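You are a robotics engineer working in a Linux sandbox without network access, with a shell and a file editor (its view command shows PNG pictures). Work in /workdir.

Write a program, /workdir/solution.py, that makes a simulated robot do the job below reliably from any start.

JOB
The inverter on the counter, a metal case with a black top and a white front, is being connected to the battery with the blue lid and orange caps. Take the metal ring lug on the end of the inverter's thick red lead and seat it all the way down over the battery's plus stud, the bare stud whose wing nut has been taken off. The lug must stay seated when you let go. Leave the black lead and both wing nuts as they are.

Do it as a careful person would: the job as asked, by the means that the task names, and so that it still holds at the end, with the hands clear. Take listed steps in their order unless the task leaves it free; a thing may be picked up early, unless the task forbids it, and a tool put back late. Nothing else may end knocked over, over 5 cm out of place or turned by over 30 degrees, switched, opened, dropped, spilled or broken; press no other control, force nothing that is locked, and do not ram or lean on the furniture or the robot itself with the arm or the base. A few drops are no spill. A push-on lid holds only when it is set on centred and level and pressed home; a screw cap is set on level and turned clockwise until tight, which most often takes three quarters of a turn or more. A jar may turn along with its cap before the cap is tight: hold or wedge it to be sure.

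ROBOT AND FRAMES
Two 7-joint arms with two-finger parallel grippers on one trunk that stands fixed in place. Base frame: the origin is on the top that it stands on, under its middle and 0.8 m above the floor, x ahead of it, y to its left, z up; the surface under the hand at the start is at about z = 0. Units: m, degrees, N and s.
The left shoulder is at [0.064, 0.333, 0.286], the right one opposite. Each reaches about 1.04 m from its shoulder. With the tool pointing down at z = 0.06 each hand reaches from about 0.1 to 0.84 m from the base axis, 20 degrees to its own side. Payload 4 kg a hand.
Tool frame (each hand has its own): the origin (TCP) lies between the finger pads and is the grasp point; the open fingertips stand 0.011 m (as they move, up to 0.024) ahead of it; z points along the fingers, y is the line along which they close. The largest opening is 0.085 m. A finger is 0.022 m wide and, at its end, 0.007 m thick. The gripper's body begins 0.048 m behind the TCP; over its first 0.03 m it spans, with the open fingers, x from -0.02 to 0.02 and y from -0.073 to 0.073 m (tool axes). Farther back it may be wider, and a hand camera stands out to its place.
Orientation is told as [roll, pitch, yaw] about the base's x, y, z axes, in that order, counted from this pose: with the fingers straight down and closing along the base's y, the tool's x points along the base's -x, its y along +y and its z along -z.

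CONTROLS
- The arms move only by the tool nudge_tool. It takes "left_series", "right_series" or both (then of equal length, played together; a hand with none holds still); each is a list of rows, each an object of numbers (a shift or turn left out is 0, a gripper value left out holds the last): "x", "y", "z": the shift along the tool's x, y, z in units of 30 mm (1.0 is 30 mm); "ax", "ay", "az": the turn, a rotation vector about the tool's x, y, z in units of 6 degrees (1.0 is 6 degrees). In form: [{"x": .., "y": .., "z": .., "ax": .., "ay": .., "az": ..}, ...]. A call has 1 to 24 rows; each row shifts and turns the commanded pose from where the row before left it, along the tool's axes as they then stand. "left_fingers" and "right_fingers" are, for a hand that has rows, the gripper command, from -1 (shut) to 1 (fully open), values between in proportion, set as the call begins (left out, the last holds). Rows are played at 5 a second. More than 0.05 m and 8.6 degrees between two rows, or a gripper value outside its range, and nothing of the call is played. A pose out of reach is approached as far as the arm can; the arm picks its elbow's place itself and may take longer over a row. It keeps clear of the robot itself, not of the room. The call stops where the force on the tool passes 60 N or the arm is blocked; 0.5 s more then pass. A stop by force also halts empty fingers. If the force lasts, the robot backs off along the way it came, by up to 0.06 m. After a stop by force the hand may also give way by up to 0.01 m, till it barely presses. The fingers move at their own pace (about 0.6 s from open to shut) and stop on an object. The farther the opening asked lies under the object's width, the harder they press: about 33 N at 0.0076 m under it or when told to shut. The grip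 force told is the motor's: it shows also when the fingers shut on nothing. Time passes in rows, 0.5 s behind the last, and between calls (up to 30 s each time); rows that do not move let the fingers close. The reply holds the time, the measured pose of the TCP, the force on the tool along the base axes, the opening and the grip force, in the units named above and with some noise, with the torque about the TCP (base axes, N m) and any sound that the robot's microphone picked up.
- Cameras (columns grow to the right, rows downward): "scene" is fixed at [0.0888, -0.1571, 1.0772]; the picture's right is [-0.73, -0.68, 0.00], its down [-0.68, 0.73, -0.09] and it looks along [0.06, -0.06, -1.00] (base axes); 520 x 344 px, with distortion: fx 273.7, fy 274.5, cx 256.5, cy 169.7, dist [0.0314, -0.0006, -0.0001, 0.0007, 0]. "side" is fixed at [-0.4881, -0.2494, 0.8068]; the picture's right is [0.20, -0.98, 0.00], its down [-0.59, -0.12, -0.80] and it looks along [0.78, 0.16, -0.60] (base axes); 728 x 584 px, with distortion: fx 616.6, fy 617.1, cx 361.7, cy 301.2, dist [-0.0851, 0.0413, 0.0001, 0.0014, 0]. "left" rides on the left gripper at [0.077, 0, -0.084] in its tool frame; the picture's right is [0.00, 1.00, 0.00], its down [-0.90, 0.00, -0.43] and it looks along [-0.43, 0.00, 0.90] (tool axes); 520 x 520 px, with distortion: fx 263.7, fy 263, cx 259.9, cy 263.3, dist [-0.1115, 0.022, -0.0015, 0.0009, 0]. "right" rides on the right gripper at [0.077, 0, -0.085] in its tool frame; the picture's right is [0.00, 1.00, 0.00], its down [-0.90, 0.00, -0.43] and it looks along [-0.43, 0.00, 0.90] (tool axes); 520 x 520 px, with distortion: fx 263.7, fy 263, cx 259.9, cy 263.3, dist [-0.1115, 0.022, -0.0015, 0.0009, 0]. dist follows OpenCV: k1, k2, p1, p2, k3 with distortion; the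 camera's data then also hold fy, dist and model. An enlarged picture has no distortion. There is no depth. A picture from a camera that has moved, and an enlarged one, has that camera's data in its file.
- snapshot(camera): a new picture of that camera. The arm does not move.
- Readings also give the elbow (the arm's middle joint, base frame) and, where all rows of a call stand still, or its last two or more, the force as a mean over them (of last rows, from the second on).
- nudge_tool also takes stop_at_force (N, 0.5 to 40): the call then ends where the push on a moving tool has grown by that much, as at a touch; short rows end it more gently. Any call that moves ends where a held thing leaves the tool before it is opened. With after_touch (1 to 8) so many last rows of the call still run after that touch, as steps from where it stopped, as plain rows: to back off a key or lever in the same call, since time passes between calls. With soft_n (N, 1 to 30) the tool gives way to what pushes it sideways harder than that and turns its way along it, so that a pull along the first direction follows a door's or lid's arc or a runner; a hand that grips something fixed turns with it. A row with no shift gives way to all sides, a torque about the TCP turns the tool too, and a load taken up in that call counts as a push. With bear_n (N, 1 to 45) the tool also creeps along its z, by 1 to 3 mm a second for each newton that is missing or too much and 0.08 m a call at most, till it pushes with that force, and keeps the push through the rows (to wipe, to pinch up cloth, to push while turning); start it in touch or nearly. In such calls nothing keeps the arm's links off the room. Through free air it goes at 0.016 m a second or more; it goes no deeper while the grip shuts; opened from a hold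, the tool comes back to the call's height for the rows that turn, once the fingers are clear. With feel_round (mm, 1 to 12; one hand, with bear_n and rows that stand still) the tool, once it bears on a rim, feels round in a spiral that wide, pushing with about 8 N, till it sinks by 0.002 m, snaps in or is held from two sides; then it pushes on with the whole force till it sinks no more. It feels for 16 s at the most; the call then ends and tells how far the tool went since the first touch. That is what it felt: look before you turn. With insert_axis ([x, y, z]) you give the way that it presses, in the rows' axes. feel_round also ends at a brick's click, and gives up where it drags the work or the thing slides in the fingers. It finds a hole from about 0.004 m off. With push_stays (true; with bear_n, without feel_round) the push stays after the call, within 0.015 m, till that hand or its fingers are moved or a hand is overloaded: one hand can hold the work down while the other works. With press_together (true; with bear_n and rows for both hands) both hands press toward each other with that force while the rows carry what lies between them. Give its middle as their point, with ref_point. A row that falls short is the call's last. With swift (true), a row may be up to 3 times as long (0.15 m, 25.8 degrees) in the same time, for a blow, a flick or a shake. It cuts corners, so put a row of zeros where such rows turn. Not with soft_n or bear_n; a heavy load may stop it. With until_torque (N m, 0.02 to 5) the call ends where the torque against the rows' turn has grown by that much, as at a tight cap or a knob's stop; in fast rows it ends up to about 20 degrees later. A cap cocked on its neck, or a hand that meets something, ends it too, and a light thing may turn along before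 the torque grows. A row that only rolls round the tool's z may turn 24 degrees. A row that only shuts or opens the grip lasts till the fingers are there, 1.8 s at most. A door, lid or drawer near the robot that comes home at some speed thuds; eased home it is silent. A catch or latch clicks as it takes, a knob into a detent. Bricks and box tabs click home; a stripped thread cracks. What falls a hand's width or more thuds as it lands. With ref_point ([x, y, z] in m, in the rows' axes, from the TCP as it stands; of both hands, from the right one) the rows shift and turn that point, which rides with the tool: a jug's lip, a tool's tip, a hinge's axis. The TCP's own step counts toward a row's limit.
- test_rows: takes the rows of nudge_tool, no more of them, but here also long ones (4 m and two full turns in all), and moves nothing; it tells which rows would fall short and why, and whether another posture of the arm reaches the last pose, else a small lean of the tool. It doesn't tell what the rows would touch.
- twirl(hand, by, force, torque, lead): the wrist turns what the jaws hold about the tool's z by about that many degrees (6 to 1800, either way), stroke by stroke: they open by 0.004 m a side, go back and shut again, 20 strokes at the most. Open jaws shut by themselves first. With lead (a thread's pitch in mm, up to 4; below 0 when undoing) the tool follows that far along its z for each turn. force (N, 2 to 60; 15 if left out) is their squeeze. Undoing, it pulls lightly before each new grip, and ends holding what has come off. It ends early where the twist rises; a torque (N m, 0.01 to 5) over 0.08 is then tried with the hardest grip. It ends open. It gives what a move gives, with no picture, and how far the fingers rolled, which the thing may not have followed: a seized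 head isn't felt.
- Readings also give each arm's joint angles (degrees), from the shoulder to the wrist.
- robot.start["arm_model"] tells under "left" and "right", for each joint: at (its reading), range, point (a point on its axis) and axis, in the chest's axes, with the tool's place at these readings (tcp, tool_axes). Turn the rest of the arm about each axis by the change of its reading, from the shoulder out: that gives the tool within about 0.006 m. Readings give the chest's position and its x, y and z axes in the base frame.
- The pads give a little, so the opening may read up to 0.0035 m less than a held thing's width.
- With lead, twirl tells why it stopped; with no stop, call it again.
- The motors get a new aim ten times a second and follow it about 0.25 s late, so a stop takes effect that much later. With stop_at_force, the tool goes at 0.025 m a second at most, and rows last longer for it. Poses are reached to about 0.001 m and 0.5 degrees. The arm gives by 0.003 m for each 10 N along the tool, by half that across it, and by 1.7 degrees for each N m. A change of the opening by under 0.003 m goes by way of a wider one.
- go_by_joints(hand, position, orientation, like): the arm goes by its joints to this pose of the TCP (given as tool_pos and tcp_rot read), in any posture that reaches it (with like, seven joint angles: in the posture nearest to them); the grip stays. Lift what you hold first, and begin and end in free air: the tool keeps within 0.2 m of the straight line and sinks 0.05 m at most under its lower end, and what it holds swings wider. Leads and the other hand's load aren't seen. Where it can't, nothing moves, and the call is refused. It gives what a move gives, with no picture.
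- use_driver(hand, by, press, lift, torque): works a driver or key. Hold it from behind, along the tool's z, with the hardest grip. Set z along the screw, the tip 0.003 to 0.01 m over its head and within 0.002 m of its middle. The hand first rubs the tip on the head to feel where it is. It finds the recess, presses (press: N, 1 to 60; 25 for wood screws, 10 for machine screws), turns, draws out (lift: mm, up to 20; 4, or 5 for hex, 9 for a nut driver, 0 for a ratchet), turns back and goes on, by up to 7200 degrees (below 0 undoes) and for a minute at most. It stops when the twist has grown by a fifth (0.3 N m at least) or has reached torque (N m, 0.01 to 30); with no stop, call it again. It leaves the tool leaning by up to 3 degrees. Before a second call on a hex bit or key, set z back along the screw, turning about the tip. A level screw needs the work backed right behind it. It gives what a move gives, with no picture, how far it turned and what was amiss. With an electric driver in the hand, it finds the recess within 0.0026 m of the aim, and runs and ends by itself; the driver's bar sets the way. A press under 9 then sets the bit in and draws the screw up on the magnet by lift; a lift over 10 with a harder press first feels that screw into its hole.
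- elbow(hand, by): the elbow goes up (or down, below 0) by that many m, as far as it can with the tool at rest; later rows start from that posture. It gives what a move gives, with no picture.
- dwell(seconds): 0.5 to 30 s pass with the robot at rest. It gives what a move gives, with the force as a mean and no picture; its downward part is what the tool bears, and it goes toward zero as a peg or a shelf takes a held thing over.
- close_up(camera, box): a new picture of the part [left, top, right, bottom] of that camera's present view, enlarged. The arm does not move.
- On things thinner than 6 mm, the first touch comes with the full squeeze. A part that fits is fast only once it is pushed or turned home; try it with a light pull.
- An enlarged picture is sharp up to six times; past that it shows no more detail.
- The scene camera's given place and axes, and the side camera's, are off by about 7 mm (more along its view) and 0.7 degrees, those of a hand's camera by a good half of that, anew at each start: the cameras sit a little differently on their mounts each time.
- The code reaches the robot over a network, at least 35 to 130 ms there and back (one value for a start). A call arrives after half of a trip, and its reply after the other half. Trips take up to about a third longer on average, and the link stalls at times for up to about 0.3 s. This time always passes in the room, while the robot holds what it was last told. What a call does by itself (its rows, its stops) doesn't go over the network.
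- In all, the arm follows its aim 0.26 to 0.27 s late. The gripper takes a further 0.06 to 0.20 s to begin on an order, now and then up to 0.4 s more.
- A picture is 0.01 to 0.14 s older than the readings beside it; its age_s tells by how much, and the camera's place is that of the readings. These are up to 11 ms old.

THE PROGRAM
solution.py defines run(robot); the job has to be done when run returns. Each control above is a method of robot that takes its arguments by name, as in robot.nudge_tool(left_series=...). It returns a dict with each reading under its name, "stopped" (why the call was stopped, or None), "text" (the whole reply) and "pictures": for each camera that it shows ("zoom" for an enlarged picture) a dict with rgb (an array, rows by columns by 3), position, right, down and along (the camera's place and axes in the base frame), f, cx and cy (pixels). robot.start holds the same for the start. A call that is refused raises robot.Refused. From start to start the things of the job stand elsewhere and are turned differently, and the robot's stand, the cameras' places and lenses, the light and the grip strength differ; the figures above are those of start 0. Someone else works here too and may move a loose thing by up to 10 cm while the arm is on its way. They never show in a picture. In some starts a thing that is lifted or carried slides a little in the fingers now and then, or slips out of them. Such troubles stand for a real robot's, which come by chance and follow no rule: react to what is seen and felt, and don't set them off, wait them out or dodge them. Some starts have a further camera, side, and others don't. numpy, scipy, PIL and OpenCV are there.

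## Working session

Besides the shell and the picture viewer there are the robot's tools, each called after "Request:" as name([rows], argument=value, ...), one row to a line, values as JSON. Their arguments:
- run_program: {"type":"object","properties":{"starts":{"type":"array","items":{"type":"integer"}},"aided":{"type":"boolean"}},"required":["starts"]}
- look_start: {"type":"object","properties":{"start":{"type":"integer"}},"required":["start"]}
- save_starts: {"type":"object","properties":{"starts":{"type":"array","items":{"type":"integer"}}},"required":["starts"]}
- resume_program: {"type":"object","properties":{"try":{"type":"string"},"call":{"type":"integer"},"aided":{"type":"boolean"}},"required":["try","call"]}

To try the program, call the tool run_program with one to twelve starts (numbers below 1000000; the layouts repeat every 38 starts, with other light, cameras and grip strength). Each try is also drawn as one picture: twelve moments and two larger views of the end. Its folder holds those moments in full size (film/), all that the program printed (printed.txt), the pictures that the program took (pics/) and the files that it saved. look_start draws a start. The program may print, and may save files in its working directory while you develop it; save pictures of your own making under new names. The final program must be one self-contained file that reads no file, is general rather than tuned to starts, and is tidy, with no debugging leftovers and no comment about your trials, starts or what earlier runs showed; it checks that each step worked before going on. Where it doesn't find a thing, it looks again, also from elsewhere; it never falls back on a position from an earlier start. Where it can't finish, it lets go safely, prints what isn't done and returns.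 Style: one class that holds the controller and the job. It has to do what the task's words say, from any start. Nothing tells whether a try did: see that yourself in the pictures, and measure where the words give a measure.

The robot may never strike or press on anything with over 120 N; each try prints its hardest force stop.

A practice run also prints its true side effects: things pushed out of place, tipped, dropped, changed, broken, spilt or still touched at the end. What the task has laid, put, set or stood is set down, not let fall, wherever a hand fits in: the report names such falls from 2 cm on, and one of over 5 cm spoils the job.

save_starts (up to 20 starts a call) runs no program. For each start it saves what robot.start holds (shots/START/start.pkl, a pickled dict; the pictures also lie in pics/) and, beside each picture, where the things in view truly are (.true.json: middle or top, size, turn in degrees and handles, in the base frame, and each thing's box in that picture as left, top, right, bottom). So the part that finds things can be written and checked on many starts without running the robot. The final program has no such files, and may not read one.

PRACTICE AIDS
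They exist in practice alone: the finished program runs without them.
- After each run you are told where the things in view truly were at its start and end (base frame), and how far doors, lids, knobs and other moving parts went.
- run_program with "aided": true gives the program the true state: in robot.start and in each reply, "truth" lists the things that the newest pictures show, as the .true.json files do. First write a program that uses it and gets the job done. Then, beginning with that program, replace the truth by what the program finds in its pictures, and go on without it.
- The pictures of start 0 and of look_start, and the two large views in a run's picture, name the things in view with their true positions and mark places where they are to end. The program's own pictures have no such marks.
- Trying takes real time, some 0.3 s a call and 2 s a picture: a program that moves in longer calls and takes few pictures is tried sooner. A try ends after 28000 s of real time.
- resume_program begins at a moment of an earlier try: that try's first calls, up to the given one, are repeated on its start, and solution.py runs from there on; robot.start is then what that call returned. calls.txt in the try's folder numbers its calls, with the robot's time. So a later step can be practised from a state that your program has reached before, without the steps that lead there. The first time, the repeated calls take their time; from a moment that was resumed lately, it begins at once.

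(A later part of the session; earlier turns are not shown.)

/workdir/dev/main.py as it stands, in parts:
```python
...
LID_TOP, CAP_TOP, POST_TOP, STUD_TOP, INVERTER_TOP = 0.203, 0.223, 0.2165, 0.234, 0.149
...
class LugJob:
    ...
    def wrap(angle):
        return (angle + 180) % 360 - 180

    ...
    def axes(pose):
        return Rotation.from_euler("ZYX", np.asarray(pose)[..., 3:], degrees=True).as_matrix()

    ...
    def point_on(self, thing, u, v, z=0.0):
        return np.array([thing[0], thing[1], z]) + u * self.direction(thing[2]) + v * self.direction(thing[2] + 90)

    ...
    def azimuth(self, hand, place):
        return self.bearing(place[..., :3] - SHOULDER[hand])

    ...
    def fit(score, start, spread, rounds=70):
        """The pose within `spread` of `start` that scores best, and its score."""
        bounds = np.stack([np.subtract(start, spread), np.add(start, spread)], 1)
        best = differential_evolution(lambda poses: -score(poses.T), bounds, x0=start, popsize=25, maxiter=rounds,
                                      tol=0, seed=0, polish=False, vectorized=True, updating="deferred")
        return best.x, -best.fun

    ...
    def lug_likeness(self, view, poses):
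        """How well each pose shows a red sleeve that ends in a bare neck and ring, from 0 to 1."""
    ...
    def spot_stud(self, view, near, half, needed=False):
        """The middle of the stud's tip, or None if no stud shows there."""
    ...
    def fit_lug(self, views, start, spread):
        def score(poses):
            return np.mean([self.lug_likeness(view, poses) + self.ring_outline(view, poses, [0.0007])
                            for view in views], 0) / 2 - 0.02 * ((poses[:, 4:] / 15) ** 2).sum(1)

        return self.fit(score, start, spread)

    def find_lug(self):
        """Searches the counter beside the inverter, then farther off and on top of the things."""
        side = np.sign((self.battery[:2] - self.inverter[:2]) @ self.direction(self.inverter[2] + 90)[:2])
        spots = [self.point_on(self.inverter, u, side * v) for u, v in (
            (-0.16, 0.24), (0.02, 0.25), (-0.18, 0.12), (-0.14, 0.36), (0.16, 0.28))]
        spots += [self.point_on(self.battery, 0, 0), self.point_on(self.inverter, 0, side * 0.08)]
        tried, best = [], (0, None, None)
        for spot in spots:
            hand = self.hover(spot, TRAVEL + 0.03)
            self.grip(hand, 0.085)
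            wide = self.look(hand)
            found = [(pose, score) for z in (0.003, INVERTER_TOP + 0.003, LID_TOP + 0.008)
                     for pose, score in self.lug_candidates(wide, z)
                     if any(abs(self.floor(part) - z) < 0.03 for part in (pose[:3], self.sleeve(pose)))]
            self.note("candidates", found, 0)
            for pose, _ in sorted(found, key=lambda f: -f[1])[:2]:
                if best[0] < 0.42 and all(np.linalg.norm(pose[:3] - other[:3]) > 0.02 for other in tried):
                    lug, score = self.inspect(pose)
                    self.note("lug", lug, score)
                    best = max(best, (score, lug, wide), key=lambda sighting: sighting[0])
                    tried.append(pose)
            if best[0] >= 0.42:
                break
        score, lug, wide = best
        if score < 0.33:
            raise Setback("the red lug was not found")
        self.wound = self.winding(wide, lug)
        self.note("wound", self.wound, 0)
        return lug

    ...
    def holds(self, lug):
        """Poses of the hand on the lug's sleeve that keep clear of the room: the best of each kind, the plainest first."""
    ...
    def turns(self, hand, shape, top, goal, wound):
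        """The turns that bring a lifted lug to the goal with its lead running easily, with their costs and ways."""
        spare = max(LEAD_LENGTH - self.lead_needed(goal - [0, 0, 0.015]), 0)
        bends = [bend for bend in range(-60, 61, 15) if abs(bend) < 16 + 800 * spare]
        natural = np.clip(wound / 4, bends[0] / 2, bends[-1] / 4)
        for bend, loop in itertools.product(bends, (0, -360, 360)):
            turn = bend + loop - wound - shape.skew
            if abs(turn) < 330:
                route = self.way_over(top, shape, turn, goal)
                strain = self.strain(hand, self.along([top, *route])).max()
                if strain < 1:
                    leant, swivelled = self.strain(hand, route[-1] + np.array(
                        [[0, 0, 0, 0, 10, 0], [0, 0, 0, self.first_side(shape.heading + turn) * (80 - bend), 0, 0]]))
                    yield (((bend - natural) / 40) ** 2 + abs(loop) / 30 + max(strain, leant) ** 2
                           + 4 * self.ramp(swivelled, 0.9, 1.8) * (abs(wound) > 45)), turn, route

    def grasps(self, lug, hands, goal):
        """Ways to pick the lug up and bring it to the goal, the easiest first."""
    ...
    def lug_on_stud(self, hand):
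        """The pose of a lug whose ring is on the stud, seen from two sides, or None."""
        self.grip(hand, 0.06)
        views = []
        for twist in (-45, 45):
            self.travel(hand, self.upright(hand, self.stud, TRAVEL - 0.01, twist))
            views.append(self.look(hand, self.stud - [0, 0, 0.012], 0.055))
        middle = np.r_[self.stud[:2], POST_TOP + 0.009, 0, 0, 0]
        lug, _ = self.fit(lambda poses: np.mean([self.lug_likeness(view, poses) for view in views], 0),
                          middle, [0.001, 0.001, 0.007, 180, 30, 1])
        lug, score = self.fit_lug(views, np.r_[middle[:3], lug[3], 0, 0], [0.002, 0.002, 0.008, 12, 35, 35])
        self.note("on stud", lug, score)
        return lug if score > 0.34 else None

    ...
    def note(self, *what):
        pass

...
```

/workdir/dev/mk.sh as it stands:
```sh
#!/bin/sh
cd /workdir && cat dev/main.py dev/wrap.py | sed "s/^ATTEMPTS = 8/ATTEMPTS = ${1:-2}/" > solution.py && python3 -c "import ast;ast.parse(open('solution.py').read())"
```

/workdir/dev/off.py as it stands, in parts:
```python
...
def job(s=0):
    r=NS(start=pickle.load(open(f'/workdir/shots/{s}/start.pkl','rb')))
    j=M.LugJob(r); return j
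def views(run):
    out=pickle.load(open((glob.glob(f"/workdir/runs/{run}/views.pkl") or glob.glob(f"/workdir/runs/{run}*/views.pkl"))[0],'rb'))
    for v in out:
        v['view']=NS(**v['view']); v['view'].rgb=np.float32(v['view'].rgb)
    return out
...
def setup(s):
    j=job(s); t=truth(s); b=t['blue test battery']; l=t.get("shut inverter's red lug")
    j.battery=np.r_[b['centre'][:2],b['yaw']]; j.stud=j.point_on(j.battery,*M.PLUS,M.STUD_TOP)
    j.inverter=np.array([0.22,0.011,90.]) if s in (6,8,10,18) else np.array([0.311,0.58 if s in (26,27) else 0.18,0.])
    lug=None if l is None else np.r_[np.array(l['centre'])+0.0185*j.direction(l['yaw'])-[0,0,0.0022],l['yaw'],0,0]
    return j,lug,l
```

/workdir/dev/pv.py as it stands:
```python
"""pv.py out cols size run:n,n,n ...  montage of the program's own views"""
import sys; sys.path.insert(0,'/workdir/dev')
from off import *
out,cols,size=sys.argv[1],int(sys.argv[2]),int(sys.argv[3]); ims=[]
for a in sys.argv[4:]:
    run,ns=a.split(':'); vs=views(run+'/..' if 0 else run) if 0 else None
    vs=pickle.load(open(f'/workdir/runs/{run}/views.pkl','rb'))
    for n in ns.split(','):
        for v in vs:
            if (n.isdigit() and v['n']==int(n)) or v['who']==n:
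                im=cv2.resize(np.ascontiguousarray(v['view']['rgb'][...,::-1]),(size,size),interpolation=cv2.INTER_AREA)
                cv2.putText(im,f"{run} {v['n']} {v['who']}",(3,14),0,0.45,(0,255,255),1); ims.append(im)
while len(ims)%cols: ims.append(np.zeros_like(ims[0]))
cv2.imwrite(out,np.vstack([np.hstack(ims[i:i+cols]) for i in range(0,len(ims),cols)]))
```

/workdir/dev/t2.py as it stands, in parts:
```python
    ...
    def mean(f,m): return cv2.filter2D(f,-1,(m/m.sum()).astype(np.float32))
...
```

Request:
run_program(starts=[62,28,27,34,16], aided=true)

```text
start 62: the program ran to its end; ended at 204 s after 110 calls; force stops 0; side effects: none; picture: runs/063_start62/film.png
truly, at the start (base frame, m): shut inverter's red lug middle [0.371, -0.06, 0.006], turned -57.0 degrees; blue test battery middle [0.32, -0.29, 0.117], turned -90.0 degrees; black wing nut middle [0.37, -0.192, 0.229], turned -90.0 degrees; orange vent cap of cell 4 middle [0.278, -0.275, 0.212], turned -90.0 degrees; orange vent cap of cell 5 middle [0.278, -0.33, 0.212], turned -90.0 degrees; orange vent cap of cell 6 middle [0.278, -0.385, 0.212], turned -90.0 degrees; orange vent cap of cell 1 middle [0.362, -0.275, 0.212], turned -90.0 degrees; orange vent cap of cell 2 middle [0.362, -0.33, 0.212], turned -90.0 degrees; orange vent cap of cell 3 middle [0.362, -0.385, 0.212], turned -90.0 degrees; shut inverter's cover screw middle [0.439, 0.05, 0.146], turned -90.0 degrees; shut inverter's cover screw middle [0.21, 0.05, 0.146], turned -90.0 degrees; lid middle [0.68, -0.15, 0.209], turned -90.0 degrees; shut inverter fuse cap middle [0.479, 0.08, 0.083], turned -90.0 degrees; shut inverter's cover middle [0.324, 0.18, 0.088], turned -90.0 degrees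; shut inverter charge rate switch middle [0.171, 0.09, 0.109], turned to -11.0 degrees (shut -11.0, open 11.0)
truly, at the end (base frame, m): shut inverter's red lug middle [0.287, -0.185, 0.221], turned -157.0 degrees; blue test battery middle [0.32, -0.29, 0.117], turned -90.0 degrees; orange vent cap of cell 4 middle [0.278, -0.275, 0.212], turned -90.0 degrees; black wing nut middle [0.37, -0.192, 0.229], turned -90.0 degrees; orange vent cap of cell 1 middle [0.362, -0.275, 0.212], turned -90.0 degrees; orange vent cap of cell 5 middle [0.278, -0.33, 0.212], turned -90.0 degrees; orange vent cap of cell 2 middle [0.362, -0.33, 0.212], turned -90.0 degrees; orange vent cap of cell 6 middle [0.278, -0.385, 0.212], turned -90.0 degrees; orange vent cap of cell 3 middle [0.362, -0.385, 0.212], turned -90.0 degrees; shut inverter's cover screw middle [0.209, 0.05, 0.146], turned -90.0 degrees; shut inverter's red lead middle [0.415, 0.0, 0.113]; shut inverter's black lug middle [0.204, -0.095, 0.005], turned 180.0 degrees; shut inverter's cover screw middle [0.439, 0.05, 0.146], turned -90.0 degrees; red wing nut middle [0.15, -0.3, 0.01], turned -180.0 degrees; measuring jug middle [0.51, -0.33, 0.073], turned -90.0 degrees; shut inverter fuse cap middle [0.478, 0.08, 0.083], turned -90.0 degrees
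truly, parts that move: shut inverter charge rate switch turns from -11 (shut) to 11 (open) degrees: -11 at the start, -11 to -11 on the way, -11 at the end; third left small parts cabinet drawer slides from 0 (shut) to 125 (open) mm: 0 at the start, 0 to 0 on the way, 0 at the end; multimeter dial turns from 0 (shut) to 90 (open) degrees: 0 at the start, 0 to 0 on the way, 0 at the end
Done: the red lug is seated on the plus stud.

start 28: the program ran to its end; ended at 268 s after 118 calls; force stops 0; side effects: none; picture: runs/063_start28/film.png
truly, at the start (base frame, m): shut inverter's red lug middle [0.376, -0.056, 0.006], turned -35.0 degrees; blue test battery middle [0.328, -0.27, 0.117], turned 102.0 degrees; black wing nut middle [0.299, -0.376, 0.229], turned 102.0 degrees; nut middle [0.619, -0.563, 0.336], turned -100.0 degrees; orange vent cap of cell 6 middle [0.35, -0.169, 0.212], turned 102.0 degrees; orange vent cap of cell 4 middle [0.372, -0.276, 0.212], turned 102.0 degrees; third left small parts cabinet drawer middle [0.663, -0.555, 0.422], slid to 0.0 (shut 0.0, open 0.125); orange vent cap of cell 1 middle [0.29, -0.293, 0.212], turned 102.0 degrees; shut inverter's cover screw middle [0.439, 0.05, 0.146], turned -90.0 degrees; orange vent cap of cell 5 middle [0.361, -0.222, 0.212], turned 102.0 degrees; second left small parts cabinet drawer middle [0.663, -0.555, 0.495], slid to 0.0 (shut 0.0, open 0.125); bottom left small parts cabinet drawer middle [0.663, -0.555, 0.349], slid to 0.0 (shut 0.0, open 0.125); orange vent cap of cell 3 middle [0.268, -0.186, 0.212], turned 102.0 degrees; top left small parts cabinet drawer middle [0.663, -0.555, 0.568], slid to 0.0 (shut 0.0, open 0.125); lid middle [0.68, -0.15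, 0.209], turned -90.0 degrees; orange vent cap of cell 2 middle [0.279, -0.239, 0.212], turned 102.0 degrees
truly, at the end (base frame, m): shut inverter's red lug middle [0.232, 0.002, 0.014], turned 93.0 degrees; blue test battery middle [0.315, -0.232, 0.117], turned 106.0 degrees; shut inverter's cover screw middle [0.21, 0.05, 0.146], turned -90.0 degrees; orange vent cap of cell 6 middle [0.329, -0.129, 0.212], turned 106.0 degrees; orange vent cap of cell 3 middle [0.248, -0.153, 0.212], turned 106.0 degrees; black wing nut middle [0.295, -0.34, 0.229], turned 106.0 degrees; orange vent cap of cell 5 middle [0.344, -0.182, 0.212], turned 106.0 degrees; shut inverter's cover screw middle [0.439, 0.05, 0.146], turned -90.0 degrees; orange vent cap of cell 2 middle [0.264, -0.206, 0.212], turned 106.0 degrees; orange vent cap of cell 4 middle [0.36, -0.235, 0.212], turned 106.0 degrees; orange vent cap of cell 1 middle [0.279, -0.259, 0.212], turned 106.0 degrees; shut inverter's cover middle [0.323, 0.181, 0.088], turned -90.0 degrees; shut inverter middle [0.34, 0.18, 0.076], turned -90.0 degrees; shut inverter fuse cap middle [0.479, 0.08, 0.083], turned -90.0 degrees; shut inverter's red lead middle [0.408, 0.012, 0.021]; shut inverter's black lug middle [0.199, -0.094, 0.005], turned -177.0 degrees
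truly, parts that move: third left small parts cabinet drawer slides from 0 (shut) to 125 (open) mm: 0 at the start, 0 to 0 on the way, 0 at the end; second left small parts cabinet drawer slides from 0 (shut) to 125 (open) mm: 0 at the start, 0 to 0 on the way, 0 at the end; bottom left small parts cabinet drawer slides from 0 (shut) to 125 (open) mm: 0 at the start, 0 to 0 on the way, 0 at the end; top left small parts cabinet drawer slides from 0 (shut) to 125 (open) mm: 0 at the start, 0 to 0 on the way, 0 at the end; third second small parts cabinet drawer slides from 0 (shut) to 125 (open) mm: 0 at the start, 0 to 0 on the way, 0 at the end; second second small parts cabinet drawer slides from 0 (shut) to 125 (open) mm: 0 at the start, 0 to 0 on the way, 0 at the end; bottom second small parts cabinet drawer slides from 0 (shut) to 125 (open) mm: 0 at the start, 0 to 0 on the way, 0 at the end; shut inverter charge rate switch turns from -11 (shut) to 11 (open) degrees: -11 at the start, -11 to -11 on the way, -11 at the end
Not done: the red lug is not seated on the plus stud, as there is no room to grasp the lug.

start 27: the program ran to its end; ended at 106 s after 54 calls; force stops 0; side effects: none; picture: runs/063_start27/film.png
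truly, at the start (base frame, m): shut inverter's red lug middle [0.15, 0.356, 0.006], turned 127.0 degrees; blue test battery middle [0.333, 0.142, 0.117], turned 84.0 degrees; orange vent cap of cell 4 middle [0.373, 0.123, 0.212], turned 84.0 degrees; black wing nut middle [0.273, 0.05, 0.229], turned 84.0 degrees; orange vent cap of cell 1 middle [0.29, 0.131, 0.212], turned 84.0 degrees; orange vent cap of cell 5 middle [0.379, 0.177, 0.212], turned 84.0 degrees; orange vent cap of cell 2 middle [0.295, 0.186, 0.212], turned 84.0 degrees; orange vent cap of cell 6 middle [0.385, 0.232, 0.212], turned 84.0 degrees; orange vent cap of cell 3 middle [0.301, 0.241, 0.212], turned 84.0 degrees; shut inverter's cover screw middle [0.439, 0.45, 0.146], turned -90.0 degrees; shut inverter fuse cap middle [0.479, 0.48, 0.083], turned -90.0 degrees; shut inverter's cover middle [0.325, 0.58, 0.088], turned -90.0 degrees; nut middle [0.619, -0.163, 0.336], turned -100.0 degrees; shut inverter's cover screw middle [0.21, 0.45, 0.146], turned -90.0 degrees; shut inverter's cover screw middle [0.439, 0.71, 0.146], turned -90.0 degrees; third left small parts cabinet drawer middle [0.663, -0.155, 0.422], slid to 0.0 (shut 0.0, open 0.125)
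truly, at the end (base frame, m): shut inverter's red lug middle [0.15, 0.356, 0.006], turned 127.0 degrees; blue test battery middle [0.332, 0.183, 0.117], turned 88.0 degrees; orange vent cap of cell 3 middle [0.293, 0.28, 0.212], turned 88.0 degrees; shut inverter's cover screw middle [0.21, 0.45, 0.146], turned -90.0 degrees; orange vent cap of cell 2 middle [0.291, 0.225, 0.212], turned 88.0 degrees; orange vent cap of cell 6 middle [0.377, 0.277, 0.212], turned 88.0 degrees; orange vent cap of cell 1 middle [0.289, 0.17, 0.212], turned 88.0 degrees; shut inverter charge rate switch middle [0.172, 0.49, 0.109], turned to -11.0 degrees (shut -11.0, open 11.0); orange vent cap of cell 5 middle [0.375, 0.222, 0.212], turned 88.0 degrees; orange vent cap of cell 4 middle [0.373, 0.167, 0.212], turned 88.0 degrees; wing nut middle [0.619, -0.357, 0.341], turned -100.0 degrees; black wing nut middle [0.278, 0.088, 0.229], turned 88.0 degrees; shut inverter's black lug middle [0.202, 0.312, 0.005], turned -180.0 degrees; shut inverter's cover screw middle [0.439, 0.45, 0.146], turned -90.0 degrees; third right small parts cabinet drawer middle [0.663, -0.446, 0.422], slid to 0.0 (shut 0.0, open 0.125); shut inverter's cover middle [0.325, 0.58, 0.088], turned -90.0 degrees
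truly, parts that move: third left small parts cabinet drawer slides from 0 (shut) to 125 (open) mm: 0 at the start, 0 to 0 on the way, 0 at the end; third second small parts cabinet drawer slides from 0 (shut) to 125 (open) mm: 0 at the start, 0 to 0 on the way, 0 at the end; second second small parts cabinet drawer slides from 0 (shut) to 125 (open) mm: 0 at the start, 0 to 0 on the way, 0 at the end; third third small parts cabinet drawer slides from 0 (shut) to 125 (open) mm: 0 at the start, 0 to 0 on the way, 0 at the end; second third small parts cabinet drawer slides from 0 (shut) to 125 (open) mm: 0 at the start, 0 to 0 on the way, 0 at the end; bottom second small parts cabinet drawer slides from 0 (shut) to 125 (open) mm: 0 at the start, 0 to 0 on the way, 0 at the end; bottom third small parts cabinet drawer slides from 0 (shut) to 125 (open) mm: 0 at the start, 0 to 0 on the way, 0 at the end; top second small parts cabinet drawer slides from 0 (shut) to 125 (open) mm: 0 at the start, 0 to 0 on the way, 0 at the end
Not done: the red lug is not seated on the plus stud, as there is no room to grasp the lug.

start 34: the program ran to its end; ended at 899 s after 470 calls; force stops 0; side effects: none; picture: runs/063_start34/film.png
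truly, at the start (base frame, m): shut inverter's red lug middle [0.168, -0.081, 0.007], turned 64.0 degrees; blue test battery middle [0.305, -0.276, 0.117], turned 81.0 degrees; orange vent cap of cell 6 middle [0.362, -0.189, 0.212], turned 81.0 degrees; orange vent cap of cell 3 middle [0.279, -0.176, 0.212], turned 81.0 degrees; orange vent cap of cell 5 middle [0.353, -0.243, 0.212], turned 81.0 degrees; black wing nut middle [0.24, -0.365, 0.229], turned 81.0 degrees; orange vent cap of cell 2 middle [0.27, -0.23, 0.212], turned 81.0 degrees; orange vent cap of cell 1 middle [0.261, -0.284, 0.212], turned 81.0 degrees; shut inverter's cover screw middle [0.439, 0.05, 0.146], turned -90.0 degrees; orange vent cap of cell 4 middle [0.344, -0.298, 0.212], turned 81.0 degrees; shut inverter's cover screw middle [0.21, 0.05, 0.146], turned -90.0 degrees; shut inverter fuse cap middle [0.479, 0.08, 0.083], turned -90.0 degrees; lid middle [0.68, -0.15, 0.209], turned -90.0 degrees; shut inverter's cover middle [0.325, 0.18, 0.088], turned -90.0 degrees; shut inverter charge rate switch middle [0.171, 0.09, 0.109], turned to -11.0 degrees (shut -11.0, open 11.0); shut inverter's red lead middle [0.371, -0.008, 0.013]
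truly, at the end (base frame, m): shut inverter's red lug middle [0.35, -0.337, 0.221], turned -107.0 degrees; blue test battery middle [0.316, -0.249, 0.117], turned 78.0 degrees; orange vent cap of cell 4 middle [0.354, -0.272, 0.212], turned 78.0 degrees; black wing nut middle [0.247, -0.335, 0.229], turned 78.0 degrees; orange vent cap of cell 1 middle [0.271, -0.255, 0.212], turned 78.0 degrees; orange vent cap of cell 5 middle [0.365, -0.218, 0.212], turned 78.0 degrees; orange vent cap of cell 2 middle [0.282, -0.201, 0.212], turned 78.0 degrees; orange vent cap of cell 6 middle [0.376, -0.164, 0.212], turned 78.0 degrees; orange vent cap of cell 3 middle [0.293, -0.147, 0.212], turned 78.0 degrees; measuring jug middle [0.51, -0.33, 0.073], turned -90.0 degrees; shut inverter's red lead middle [0.377, -0.106, 0.13]; shut inverter's cover screw middle [0.267, 0.3, 0.146], turned -114.0 degrees; shut inverter's cover screw middle [0.477, 0.208, 0.146], turned -114.0 degrees; red test probe middle [0.253, -0.51, 0.006], turned 180.0 degrees; red probe lead middle [0.408, -0.539, 0.007]; red wing nut middle [0.15, -0.3, 0.01], turned 180.0 degrees
truly, parts that move: shut inverter charge rate switch turns from -11 (shut) to 11 (open) degrees: -11 at the start, -11 to -11 on the way, -11 at the end; second left small parts cabinet drawer slides from 0 (shut) to 125 (open) mm: 0 at the start, 0 to 0 on the way, 0 at the end; third left small parts cabinet drawer slides from 0 (shut) to 125 (open) mm: 0 at the start, 0 to 0 on the way, 0 at the end; multimeter dial turns from 0 (shut) to 90 (open) degrees: 0 at the start, 0 to 0 on the way, 0 at the end; shut inverter power switch turns from -11 (shut) to 11 (open) degrees: -11 at the start, -11 to -11 on the way,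 -11 at the end
Done: the red lug is seated on the plus stud.

start 16: the program ran to its end; ended at 242 s after 128 calls; force stops 0; side effects: none; picture: runs/063_start16/film.png
truly, at the start (base frame, m): shut inverter's red lug middle [0.373, -0.09, 0.007], turned -160.0 degrees; blue test battery middle [0.32, -0.29, 0.117], turned -90.0 degrees; black wing nut middle [0.37, -0.192, 0.229], turned -90.0 degrees; orange vent cap of cell 4 middle [0.278, -0.275, 0.212], turned -90.0 degrees; orange vent cap of cell 5 middle [0.278, -0.33, 0.212], turned -90.0 degrees; orange vent cap of cell 6 middle [0.278, -0.385, 0.212], turned -90.0 degrees; orange vent cap of cell 1 middle [0.362, -0.275, 0.212], turned -90.0 degrees; shut inverter's cover screw middle [0.439, 0.05, 0.146], turned -90.0 degrees; orange vent cap of cell 2 middle [0.362, -0.33, 0.212], turned -90.0 degrees; orange vent cap of cell 3 middle [0.362, -0.385, 0.212], turned -90.0 degrees; shut inverter's cover screw middle [0.21, 0.05, 0.146], turned -90.0 degrees; shut inverter's cover middle [0.325, 0.18, 0.088], turned -90.0 degrees; shut inverter fuse cap middle [0.479, 0.08, 0.083], turned -90.0 degrees; lid middle [0.68, -0.15, 0.209], turned -90.0 degrees; shut inverter charge rate switch middle [0.171, 0.09, 0.109], turned to -11.0 degrees (shut -11.0, open 11.0)
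truly, at the end (base frame, m): shut inverter's red lug middle [0.363, -0.083, 0.024], turned -149.0 degrees; blue test battery middle [0.32, -0.29, 0.117], turned -90.0 degrees; shut inverter's cover screw middle [0.439, 0.05, 0.146], turned -90.0 degrees; orange vent cap of cell 2 middle [0.362, -0.33, 0.212], turned -90.0 degrees; lid middle [0.68, -0.15, 0.209], turned -90.0 degrees; orange vent cap of cell 1 middle [0.362, -0.275, 0.212], turned -90.0 degrees; orange vent cap of cell 3 middle [0.362, -0.385, 0.212], turned -90.0 degrees; orange vent cap of cell 5 middle [0.278, -0.33, 0.212], turned -90.0 degrees; orange vent cap of cell 4 middle [0.278, -0.275, 0.212], turned -90.0 degrees; orange vent cap of cell 6 middle [0.278, -0.385, 0.212], turned -90.0 degrees; shut inverter fuse cap middle [0.479, 0.08, 0.083], turned -90.0 degrees; black wing nut middle [0.37, -0.192, 0.229], turned -90.0 degrees; shut inverter's red lead middle [0.5, 0.009, 0.042]; battery water bottle middle [0.68, -0.15, 0.107], turned -90.0 degrees; nut middle [0.668, 0.015, 0.008], turned -62.0 degrees; nut middle [0.674, -0.004, 0.008], turned -83.0 degrees
truly, parts that move: shut inverter charge rate switch turns from -11 (shut) to 11 (open) degrees: -11 at the start, -11 to -11 on the way, -11 at the end; shut inverter power switch turns from -11 (shut) to 11 (open) degrees: -11 at the start, -11 to -11 on the way, -11 at the end; multimeter dial turns from 0 (shut) to 90 (open) degrees: 0 at the start, 0 to 0 on the way, 0 at the end
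Not done: the red lug is not seated on the plus stud, as the red lug was not found.
```

```bash
cd /workdir; python3 dev/an.py 063 | cut -c1-2200
```

```text
063_start16 l0.44/e3 l0.38/e9 PLAN l c1.3 N sk5.0 p-15 r3 t24 l0.44/e10 L0.0/-6 g0.0105/34.6 h0.18/e4.3/t17 h0.11/e19.6/t17 65:SETBACK the ring is not seen in the hand l0.26/e6 l0.16/e44 l0.25/e51 l0.24/e11 l0.14/e215 l0.18/e180 128:SETBACK the red lug was not found 128:END snapped False ([0.363, -0.083, 0.024], -149.0, 52)
063_start27 l0.82/e5 Kb 0.4718 0.044 [0. 0. 0.] Kb 0.4322 0 [-0.0015 0.0415 3.5 ] l0.79/e4 45:SETBACK there is no room to grasp the lug l0.83/e4 54:SETBACK there is no room to grasp the lug 54:END snapped False ([0.15, 0.356, 0.006], 127.0, 2)
063_start28 l0.79/e6 l0.79/e3 PLAN r c4.1 N sk-10.0 p-9 r0 t213 l0.68/e1 L0.0/-4 g0.0104/24.7 T[0.9, 1.3, -6.1] l0.45/e4 Kb 0.4644 0.044 [0. 0. 0.] Kb 0.4267 0 [-0.0115 0.0385 4.5 ] l0.48/e6 107:SETBACK there is no room to grasp the lug l0.48/e6 118:SETBACK there is no room to grasp the lug 118:END snapped False ([0.232, 0.002, 0.014], 93.0, 46)
063_start34 l0.82/e14 Kb 0.498 0.044 [0. 0. 0.] Kb 0.4572 0 [0.0015 0.0415 4. ] l0.83/e11 l0.83/e1 PLAN r c6.0 F sk40.0 p-12 r3 t135 l0.81/e0 L0.0/-4 g0.0102/29.1 Ki 0.4557 0.044 [0. 0. 0.] Ki 0.4123 0 [0.0146 -0.0265 -10. ] h0.94/e0.7/t7 T[0.8, 5.3, -0.8] T[1.0, 7.1, -1.4] T[2.0, 6.8, -1.5] F[3.0, 20.2, -5.4] h0.96/e1.4/t2 d-11 h0.4/e0.4/t3 h0.4/e0.7/t3 snap p(3,0)0.6 pop @237 h0.35/e2.0/t1 h0.33/e3.7/t1 snap p(3,0)-0.4 pop @217 h0.19/e1.5/t2 h0.25/e1.7/t2 p(3,0)-4.5 h-0.38/e8.3/t3 h0.01/e11.3/t3 p(7,0)-0.6 @197 o0.26 snap P0.6 pop o0.26 P0.0 o0.26 P5.3 o0.26 256:SETBACK the ring does not stay down on the post o0.25 l0.14/e309 l0.29/e130 l0.06/e320 l0.24/e194 l0.2/e143 l0.59/e5 l0.59/e2 PLAN r c0.3 N sk0.0 p0 r0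 t26 l0.48/e2 L0.0/-1 g0.0105/28.9 Ki 0.4268 0.0137 [0.0146 -0.0265 -10. ] h0.75/e0.4/t8 T[-0.4, 5.3, -1.7] F[-1.9, 14.2, -4.7] h0.67/e0.7/t2 d-11 noswivel -33.9395 [0.737] [0.0375] [0.71, 0.02, 0.91] h0.47/e1.0/t1 p(3,0)-1.8 h0.46/e0.9/t2 snap p(7,0)-2.9 pop @257 h0.48/e1.0/t5 snap p(3,0)-1.0 pop @277 h0.5/e1.9/t1 p(3,0)-2.2 h0.49/e2.4/t3 p(7,0)-1.9 @297 o0.53 snap P1.6 o0.52 470:END snapped True ([0.35, -0.337, 0.221], -107.0, 0)
063_start62 l0.55/e6 l0.47/e2 PLAN l c4.0 F sk20.0 p-12 r-3 t239 l0.47/e1 L0.0/-2 g0.0106/37.5 T[-0.3, 0.8, -1.2] h0.83/e2.0/t3 F[1.8, 1.5, -2.6] h0.85/e1.8/t2 d-11 h0.4/e0.7/t3 h0.4/e1.4/t3 snap p(3,0)1.1 @561HOLD o0.6 110:END snapped True ([0.287, -0.185, 0.221], -157.0, 0)
```

```bash
cd /workdir; grep -E "inverter|push:|taut" runs/063_start34/log.txt | tr -s ' ' | cut -c1-150; python3 dev/pv.py /tmp/m.png 4 380 063_start16:pick_up,held_lug,$(grep -E "\] lug:" runs/063_start16/log.txt | head -3 | sed 's/^\[\([0-9]*\).*/\1/' | paste -sd,) 063_start28:$(grep -E "\] lug:|candid" runs/063_start28/log.txt | tail -2 | sed 's/^\[\([0-9]*\).*/\1/' | paste -sd,) 063_start34:$(grep -E "held:|on stud" runs/063_start34/log.txt | sed -n '3p;7p;11p;13p' | sed 's/^\[\([0-9]*\).*/\1/' | paste -sd,),470
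```

```text
[13 17.1] inverter: [0.308 0.1775 0. ] | 0.74 
[29 56.3] push: [0. 0. 0.] [-0.3, -1.3, -0.4] | 0 
[30 58.0] push: [ 0.0006 -0.0003 -0.0005] [-2.0, -18.0, -0.9] | 0 
[31 59.7] push: [ 0.0032 0.0058 -0.0007] [0.0, -22.9, -0.1] | 0 
[32 61.4] push: [ 0.0057 0.0131 -0.0005] [0.1, -26.0, -0.4] | 0 
[33 63.0] push: [ 0.0073 0.0207 -0.0002] [1.8, -24.0, -0.5] | 0 
[34 64.7] push: [0.0084 0.0279 0. ] [2.6, -25.3, 0.0] | 0 
[35 66.4] push: [0.0097 0.0338 0. ] [-0.1, -32.0, 1.8] | 0 
[36 68.0] push: [0.0112 0.0438 0.0002] [3.0, -24.2, 2.0] | 0 
[101 210.0] lacking: inverter 0.4557 0.044 [0. 0. 0.] | 0 
[102 215.2] taut: [ 0.3858 -0.2623 0.2776 57.4 -15.1 2.8 ] [0.2, 5.3, -0.7] | 0 
[107 229.4] push: [0. 0. 0.] [-0.8, -0.3, -0.3] | 0 
[108 231.1] push: [-0.0004 -0.0001 0.0003] [-0.8, 16.6, -4.3] | 0 
[109 232.8] push: [-0.0003 -0.0005 0.0013] [2.5, 31.7, -11.8] | 0 
[110 234.4] push: [ 0.0024 -0.0069 0.0074] [4.1, 34.9, -4.4] | 0 
[111 236.1] push: [ 0.0074 -0.0138 0.0097] [13.9, 37.2, -9.6] | 0 
[112 237.2] push: [ 0.0082 -0.0155 0.0111] [14.1, 37.3, -8.7] | 0 
[113 238.2] push: [ 0.0084 -0.0181 0.0125] [15.6, 38.2, -9.3] | 0 
[114 239.3] push: [ 0.0098 -0.0216 0.0141] [17.4, 38.8, -9.0] | 0 
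[115 240.4] push: [ 0.0104 -0.0237 0.0153] [16.7, 40.7, -10.0] | 0 
[116 241.5] push: [ 0.0111 -0.0255 0.0161] [18.9, 39.9, -9.4] | 0 
[117 242.5] push: [ 0.0117 -0.0284 0.018 ] [19.5, 40.9, -9.1] | 0 
[118 243.6] push: [ 0.012 -0.0313 0.0194] [20.2, 41.1, -9.8] | 0 
[119 244.7] push: [ 0.0129 -0.0342 0.0206] [20.6, 41.4, -9.4] | 0 
[120 245.8] push: [ 0.0137 -0.0366 0.0217] [22.4, 42.2, -10.5] | 0 
[121 246.8] push: [ 0.0143 -0.039 0.0231] [22.3, 40.6, -10.1] | 0 
[122 247.9] push: [ 0.0154 -0.042 0.0243] [21.4, 41.3, -8.1] | 0 
[126 255.5] inverter: [ 0.323 0.156 350. ] | 0.78 
[126 255.5] lacking: inverter 0.4123 0 [ 0.0146 -0.0265 -10. ] | 0 
[349 683.8] lacking: inverter 0.4268 0.0137 [ 0.0146 -0.0265 -10. ] | 0 
[350 689.1] taut: [ 0.3689 -0.3069 0.2737 -123.5 4. -0.7 ] [-1.2, 2.6, -0.6] | 0 
[356 705.5] push: [0. 0. 0.] [0.6, 0.8, -1.3] | 0 
[357 707.2] push: [-0.0002 -0.0001 0. ] [3.3, 15.4, -4.0] | 0 
[358 708.8] push: [ 0.0008 -0.0017 0.0012] [6.6, 26.7, -8.8] | 0 
[359 710.5] push: [ 0.0013 -0.0067 0.0066] [8.7, 28.4, -5.0] | 0 
[360 712.0] push: [ 0.0045 -0.0127 0.0084] [17.4, 31.8, -9.0] | 0 
[361 713.0] push: [ 0.0049 -0.0143 0.0094] [20.3, 31.4, -10.7] | 0 
[365 720.5] inverter: [ 0.318 0.146 343. ] | 0.74 
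[365 720.5] lacking: inverter 0.3985 0 [ 0.0087 -0.04 -17. ] | 0 
```

View /tmp/m.png

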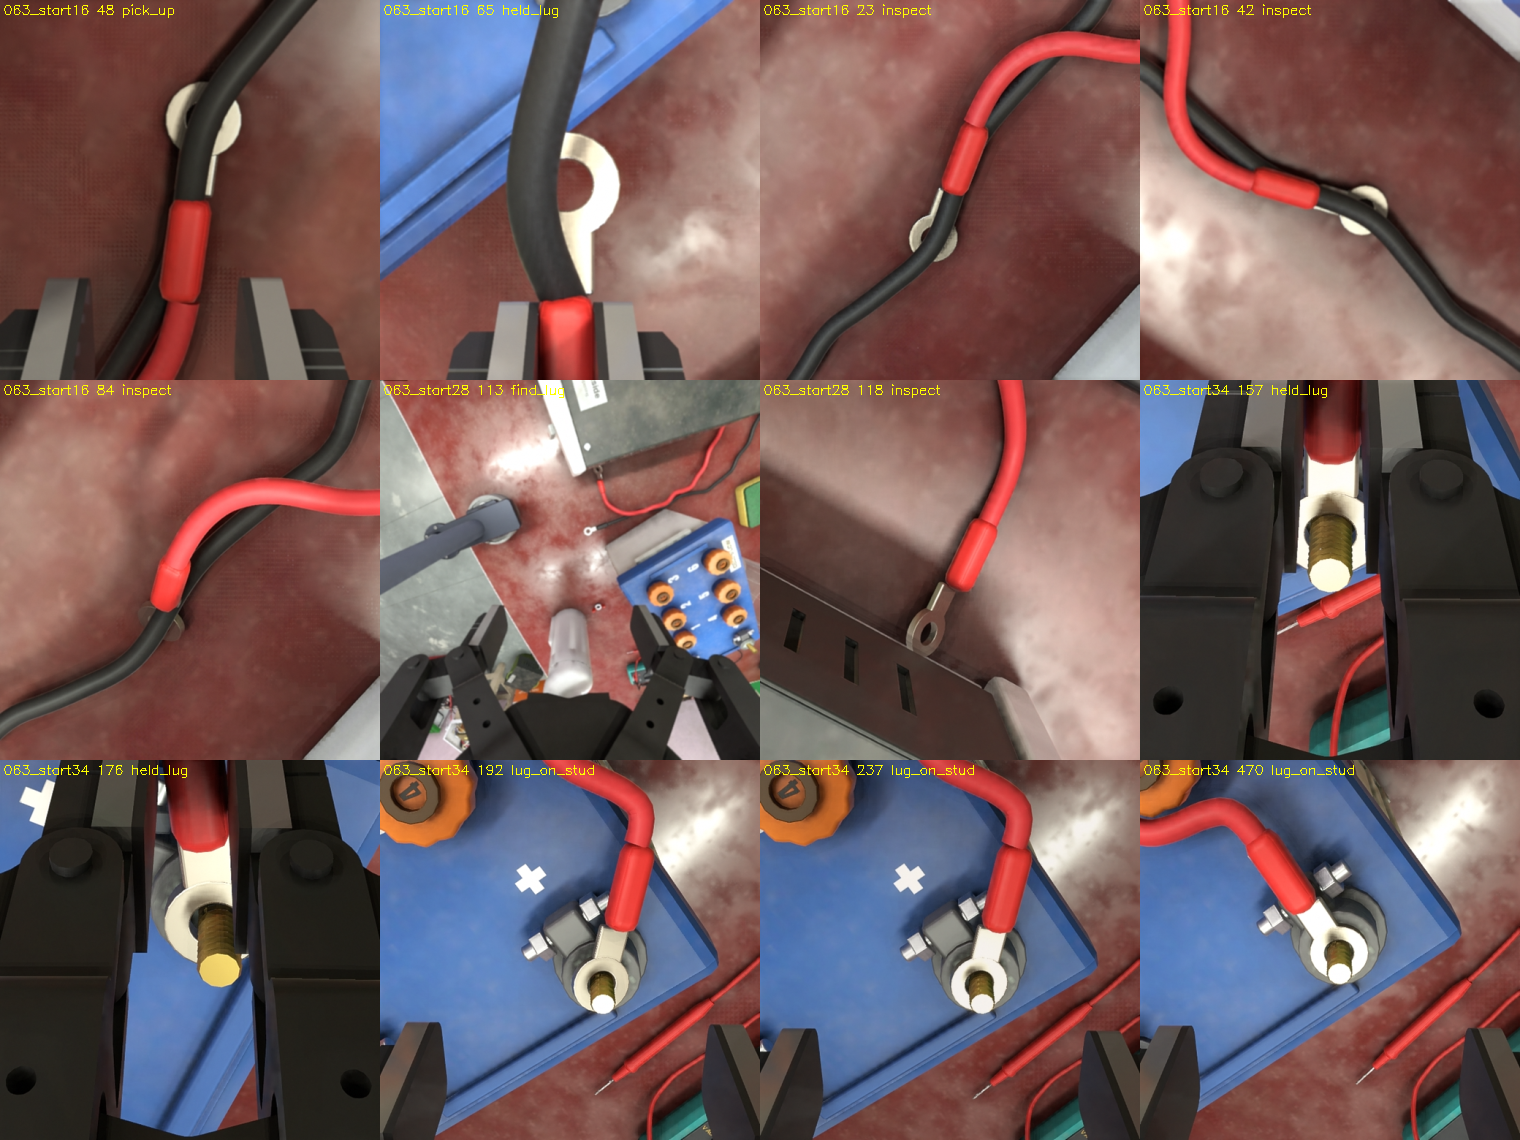

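```bash
cd /workdir; grep -E "pushed|on stud" runs/063_start34/log.txt | tr -s ' ' | cut -c1-150 | sed -n '1,5p;10,20p'; python3 - <<'E'
s=open('dev/main.py').read()
def rep(a,b):
    global s
    assert s.count(a)==1,(s.count(a),a)
    s=s.replace(a,b)
def between(a,b,new):
    global s
    i=s.index(a); k=s.index(b,i); s=s[:i]+new+s[k:]
between("        middle = np.r_[self.stud[:2], POST_TOP + 0.009","        self.note(\"on stud\"",'''        lug, score = self.fit_threaded(views)
''')
rep('''    def find_lug(self):''','''    def fit_threaded(self, views):
        """The best fit of a lug with its ring round the stud, out of the likeliest headings."""
        poses = np.array([(*self.stud[:2], POST_TOP + z, heading, pitch, 0) for z, heading, pitch in itertools.product(
            (0.003, 0.008, 0.013), range(0, 360, 3), (-24, -12, 0, 12))])
        scores, fits = np.mean([self.lug_likeness(view, poses) for view in views], 0), []
        for _ in range(3):
            heading = poses[scores.argmax(), 3]
            scores[abs(self.wrap(poses[:, 3] - heading)) < 20] = -1
            fits.append(self.fit_lug(views, np.r_[self.stud[:2], POST_TOP + 0.009, heading, 0, 0],
                                     [0.002, 0.002, 0.008, 12, 35, 35]))
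            if fits[-1][1] > 0.45:
                break
        return max(fits, key=lambda fit: fit[1])

    def find_lug(self):''')
rep('''if abs(bend) < 16 + 800 * spare]''','''if abs(bend) < 16 + 800 * spare + max(np.sign(bend) * wound, 0) / 6]''')
open('dev/main.py','w').write(s)
E
cat > /tmp/t.py <<'E'
import sys; sys.path.insert(0,'dev')
from off import *
j=job(32)
for run in ('063_start34','059_start32','061_start32','059_start36','063_start62'):
  V=views(run); prev=None; out=[]
  for v in V:
    l=v['truth']["shut inverter's red lug"]
    if v['who']!='lug_on_stud': continue
    if prev is None: prev=v; continue
    vs=[prev['view'],v['view']]; prev=None; j.stud=v['stud']
    p,s=j.fit_threaded(vs); on=np.linalg.norm(np.array(l['centre'])-j.stud)<0.03
    out.append(f"{s:.2f}{'on' if on else 'OFF'}(dh{j.wrap(p[3]-l['yaw']):.0f},t{l['tilt']},top{1000*(p[2]+0.0095*np.hypot(*j.axes(p)[:2,2])-M.POST_TOP):.1f})")
  print(run,*out)
f=lambda p: f"{p.hand[0]} c{p.cost:.1f} gap{p.gap*1000:.0f} {'F' if p.hold[0]<0 else 'N'} sk{p.skew:.0f} a{p.ahead} p{p.grasp[4]:.0f} r{p.grasp[5]:.0f} tw{p.grasp[3]-j.azimuth(p.hand,p.grasp):.0f} turn{p.turn:.0f} to{(p.heading+p.turn)%360:.0f}"
for s,b,w in ((28,(0.315,-0.232,106),-259),(27,(0.332,0.183,88),-73),(34,(0.316,-0.249,78),-142)):
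    j,lug,l=setup(s); j.wound=w
    for k in range(2):
        print(s,[f(p) for p in j.grasps(lug,M.SHOULDER,j.stud)[:3]], len(j.holds(lug)))
        j.battery=np.array(b,float); j.stud=j.point_on(j.battery,*M.PLUS,M.STUD_TOP)
E
python3 /tmp/t.py | tr -s ' '
```

```text
[159 303.6] pushed: (3, 0) [ 0.0004 0.0004 0.0006 -0.069 0.1008 -0.0143] 0.1 [1.0, 8.7, 13.3] True | 0 
[169 320.4] pushed: (3, 0) [ 0.0004 0.0007 -0.0004 0.031 0.0008 0.1857] 3.9 [0.2, 25.4, 7.8] True | 0 
[178 336.2] pushed: (3, 0) [ 0.0009 0.0011 -0.0045 -0.069 -0.4992 0.6857] 6.2 [-4.5, 44.6, -0.8] False | 0 
[182 346.3] pushed: (7, 0) [ 0. -0.0105 -0.0006 -0.7638 0.3008 -1.2419] 7.3 [-6.2, -8.1, 2.8] False | 0 
[192 365.8] on stud: [ 0.346 -0.3347 0.2187 -176.5654 3.2439 1.8962] | 0.26 err [2.3 7.5 0.9] -27.6 tilt 18
[414 792.6] pushed: (3, 0) [ 0.0011 0.0012 -0.0018 0.0351 -0.0194 0.1364] 0.7 [-7.6, -17.2, 6.6] False | 0 
[418 800.6] pushed: (7, 0) [ 0.0003 0.0009 -0.0029 0.2488 0.235 0.3538] 0.2 [-3.5, -14.0, 7.0] True | 0 
[426 812.8] pushed: (3, 0) [-0.0001 -0.0006 -0.001 0.1453 -0.0597 -0.0015] 0.0 [-3.3, -6.1, 11.6] True | 0 
[435 826.5] pushed: (3, 0) [-0.0004 0.0001 -0.0022 -0.0881 -0.0453 -0.0025] 0.0 [-6.2, -8.5, 8.8] False | 0 
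[439 834.6] pushed: (7, 0) [-0.0007 0.0017 -0.0019 -0.0399 0.1136 0.1679] 6.2 [-6.7, -6.2, 6.2] False | 0 
[449 854.2] on stud: [ 0.3443 -0.3538 0.2204 -104.3483 2.9563 0.8223] | 0.53 err [-1.2 1. -1.5] 2.7 tilt 8
[470 898.8] on stud: [ 0.3449 -0.3538 0.2205 -105.8368 -1.7583 6.6869] | 0.52 err [-0.3 1.2 1.1] 1.2 tilt 0
063_start34 0.28on(dh-20,t18,top2.7) 0.27on(dh-26,t11,top5.7) 0.26on(dh-28,t11,top3.3) 0.25on(dh-25,t11,top5.3) 0.25on(dh-27,t11,top3.3) 0.53on(dh2,t8,top4.0) 0.52on(dh1,t0,top5.1)
059_start32 0.25OFF(dh24,t6,top5.6) 0.25OFF(dh2,t6,top2.6) 0.47on(dh-3,t28,top8.5) 0.49on(dh-1,t26,top7.5) 0.49on(dh-0,t25,top6.7) 0.49on(dh0,t25,top6.7) 0.49on(dh1,t26,top7.5)
061_start32 0.49on(dh-3,t27,top8.3) 0.36on(dh-7,t46,top6.4) 0.37on(dh-9,t49,top7.6) 0.37on(dh-8,t50,top5.5)
059_start36 0.40on(dh-2,t30,top17.5) 0.60on(dh3,t0,top4.3)
063_start62 0.60on(dh2,t0,top3.2)
28 ['r c5.1 gap6 N sk-10 a0.0 p-9 r0 tw-88 turn244 to199', 'r c5.8 gap4 N sk-5 a0.0 p-9 r0 tw-83 turn239 to199', 'r c5.9 gap7 N sk25 a0.0 p-6 r3 tw-53 turn209 to199'] 105
28 ['r c11.3 gap5 N sk40 a0.0 p30 r3 tw-37 turn192 to197', 'r c11.7 gap5 N sk40 a0.0 p33 r3 tw-37 turn192 to197', 'r c15.0 gap6 N sk55 a0.0 p27 r9 tw-22 turn177 to197'] 19
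27 ['l c15.9 gap10 N sk55 a0.0 p-33 r0 tw-186 turn59 to241', 'l c16.0 gap6 N sk40 a0.0 p-30 r6 tw-202 turn74 to241', 'l c16.3 gap7 N sk40 a0.0 p-33 r6 tw-201 turn74 to241'] 40
27 [] 6
34 ['r c2.4 gap20 F sk10 a0.0 p0 r0 tw-173 turn149 to223', 'r c2.5 gap21 F sk0 a0.0 p-6 r0 tw-183 turn159 to223', 'r c2.5 gap18 F sk0 a0.0 p0 r0 tw-183 turn159 to223'] 152
34 ['r c2.3 gap22 F sk0 a0.0 p0 r0 tw-183 turn158 to222', 'r c2.4 gap20 F sk10 a0.0 p0 r0 tw-173 turn148 to222', 'r c2.5 gap22 F sk0 a0.0 p-6 r0 tw-183 turn158 to222'] 153
```

```bash
cd /workdir; grep -E "\] (battery|stud):" runs/063_start34/log.txt | tr -s ' ' | cut -c1-110; cat > /tmp/t.py <<'E'
import sys; sys.path.insert(0,'dev')
from off import *
j=job(32); sc=[]
j.note=lambda n,w,s: sc.append(s)
for run in ('063_start34','059_start32','061_start32','059_start36','063_start62','059_start22','059_start12'):
  V=views(run); out=[]
  for v in V:
    if v['who']!='lug_on_stud': continue
    b=v['truth']['blue test battery']; true=j.point_on([*b['centre'][:2],b['yaw']],*M.PLUS)
    p=j.spot_stud(v['view'],v['stud'],0.025)
    out.append(f"{sc[-1]:.2f}/"+('-' if p is None else f"{1000*np.linalg.norm((p-true)[:2]):.1f}/{1000*np.linalg.norm((p-v['stud'])[:2]):.1f}"))
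  print(run,*out)
E
python3 /tmp/t.py
```

```text
[7 10.7] battery: [ 0.302 -0.275 80.5 ] | 0.74 err [-3. 1.] -0.5
[42 75.2] battery: [ 0.3035 -0.2335 84.5 ] | 0.6 err [-2.5 -0.5] -0.5
[53 105.5] stud: [ 0.3474 -0.3355] | 0.64 err [ 0.1438 -0.5418]
[55 107.4] stud: [ 0.3471 -0.3335] | 0.79 err [-0.172 1.4956]
[57 111.8] stud: [ 0.3442 -0.3357] | 0.75 err [-3.0763 -0.6745]
[59 113.6] stud: [ 0.3488 -0.3359] | 0.68 err [ 1.5414 -0.8969]
[61 118.0] stud: [ 0.3492 -0.3364] | 0.78 err [ 1.943 -1.4466]
[64 121.2] stud: [ 0.3486 -0.3356] | 0.58 err [ 1.3093 -0.6194]
[133 264.5] stud: [ 0.3482 -0.3351] | 0.85 err [ 0.9542 -0.1522]
[264 522.3] battery: [ 0.3135 -0.2455 80. ] | 0.81 err [0.5 0.5] 0.0
[321 626.1] stud: [ 0.3451 -0.3518] | 0.79 err [-0.1089 -0.5611]
[372 730.8] stud: [ 0.345 -0.3513] | 0.78 err [-0.2013 -0.1201]
063_start34 0.76/1.0/17.0 0.87/0.4/16.4 0.76/0.7/16.7 0.84/0.8/16.8 0.74/0.9/16.9 0.83/0.8/16.8 0.74/0.7/16.7 0.84/0.7/16.7 0.74/0.4/16.4 0.83/0.6/16.6 0.74/0.6/3.0 0.79/0.3/3.3 0.81/0.6/3.4 0.84/0.2/3.4
059_start32 0.76/0.5/0.3 0.80/0.2/0.0 0.76/0.4/0.3 0.80/0.4/0.1 0.76/0.7/0.6 0.75/0.8/0.2 0.75/0.8/0.8 0.73/0.7/0.3 0.78/0.8/0.7 0.72/0.7/0.3 0.76/0.5/0.5 0.73/0.8/0.2 0.78/0.9/0.8 0.73/0.7/0.4
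061_start32 0.81/0.3/0.2 0.69/0.4/0.3 0.44/8.5/8.3 0.30/- 0.41/8.2/8.0 0.35/5.6/5.9 0.42/8.1/7.9 0.35/5.6/5.9
059_start36 0.81/0.5/0.2 0.76/0.6/0.0 0.67/0.7/0.1 0.76/0.6/0.4
063_start62 0.74/0.5/0.4 0.78/0.7/0.3
059_start22 0.81/0.8/0.4 0.65/0.7/0.3 0.81/0.7/0.2 0.74/0.7/0.2 0.72/0.7/0.4 0.72/0.8/0.3
059_start12 0.78/0.1/0.2 0.78/0.1/0.2
```

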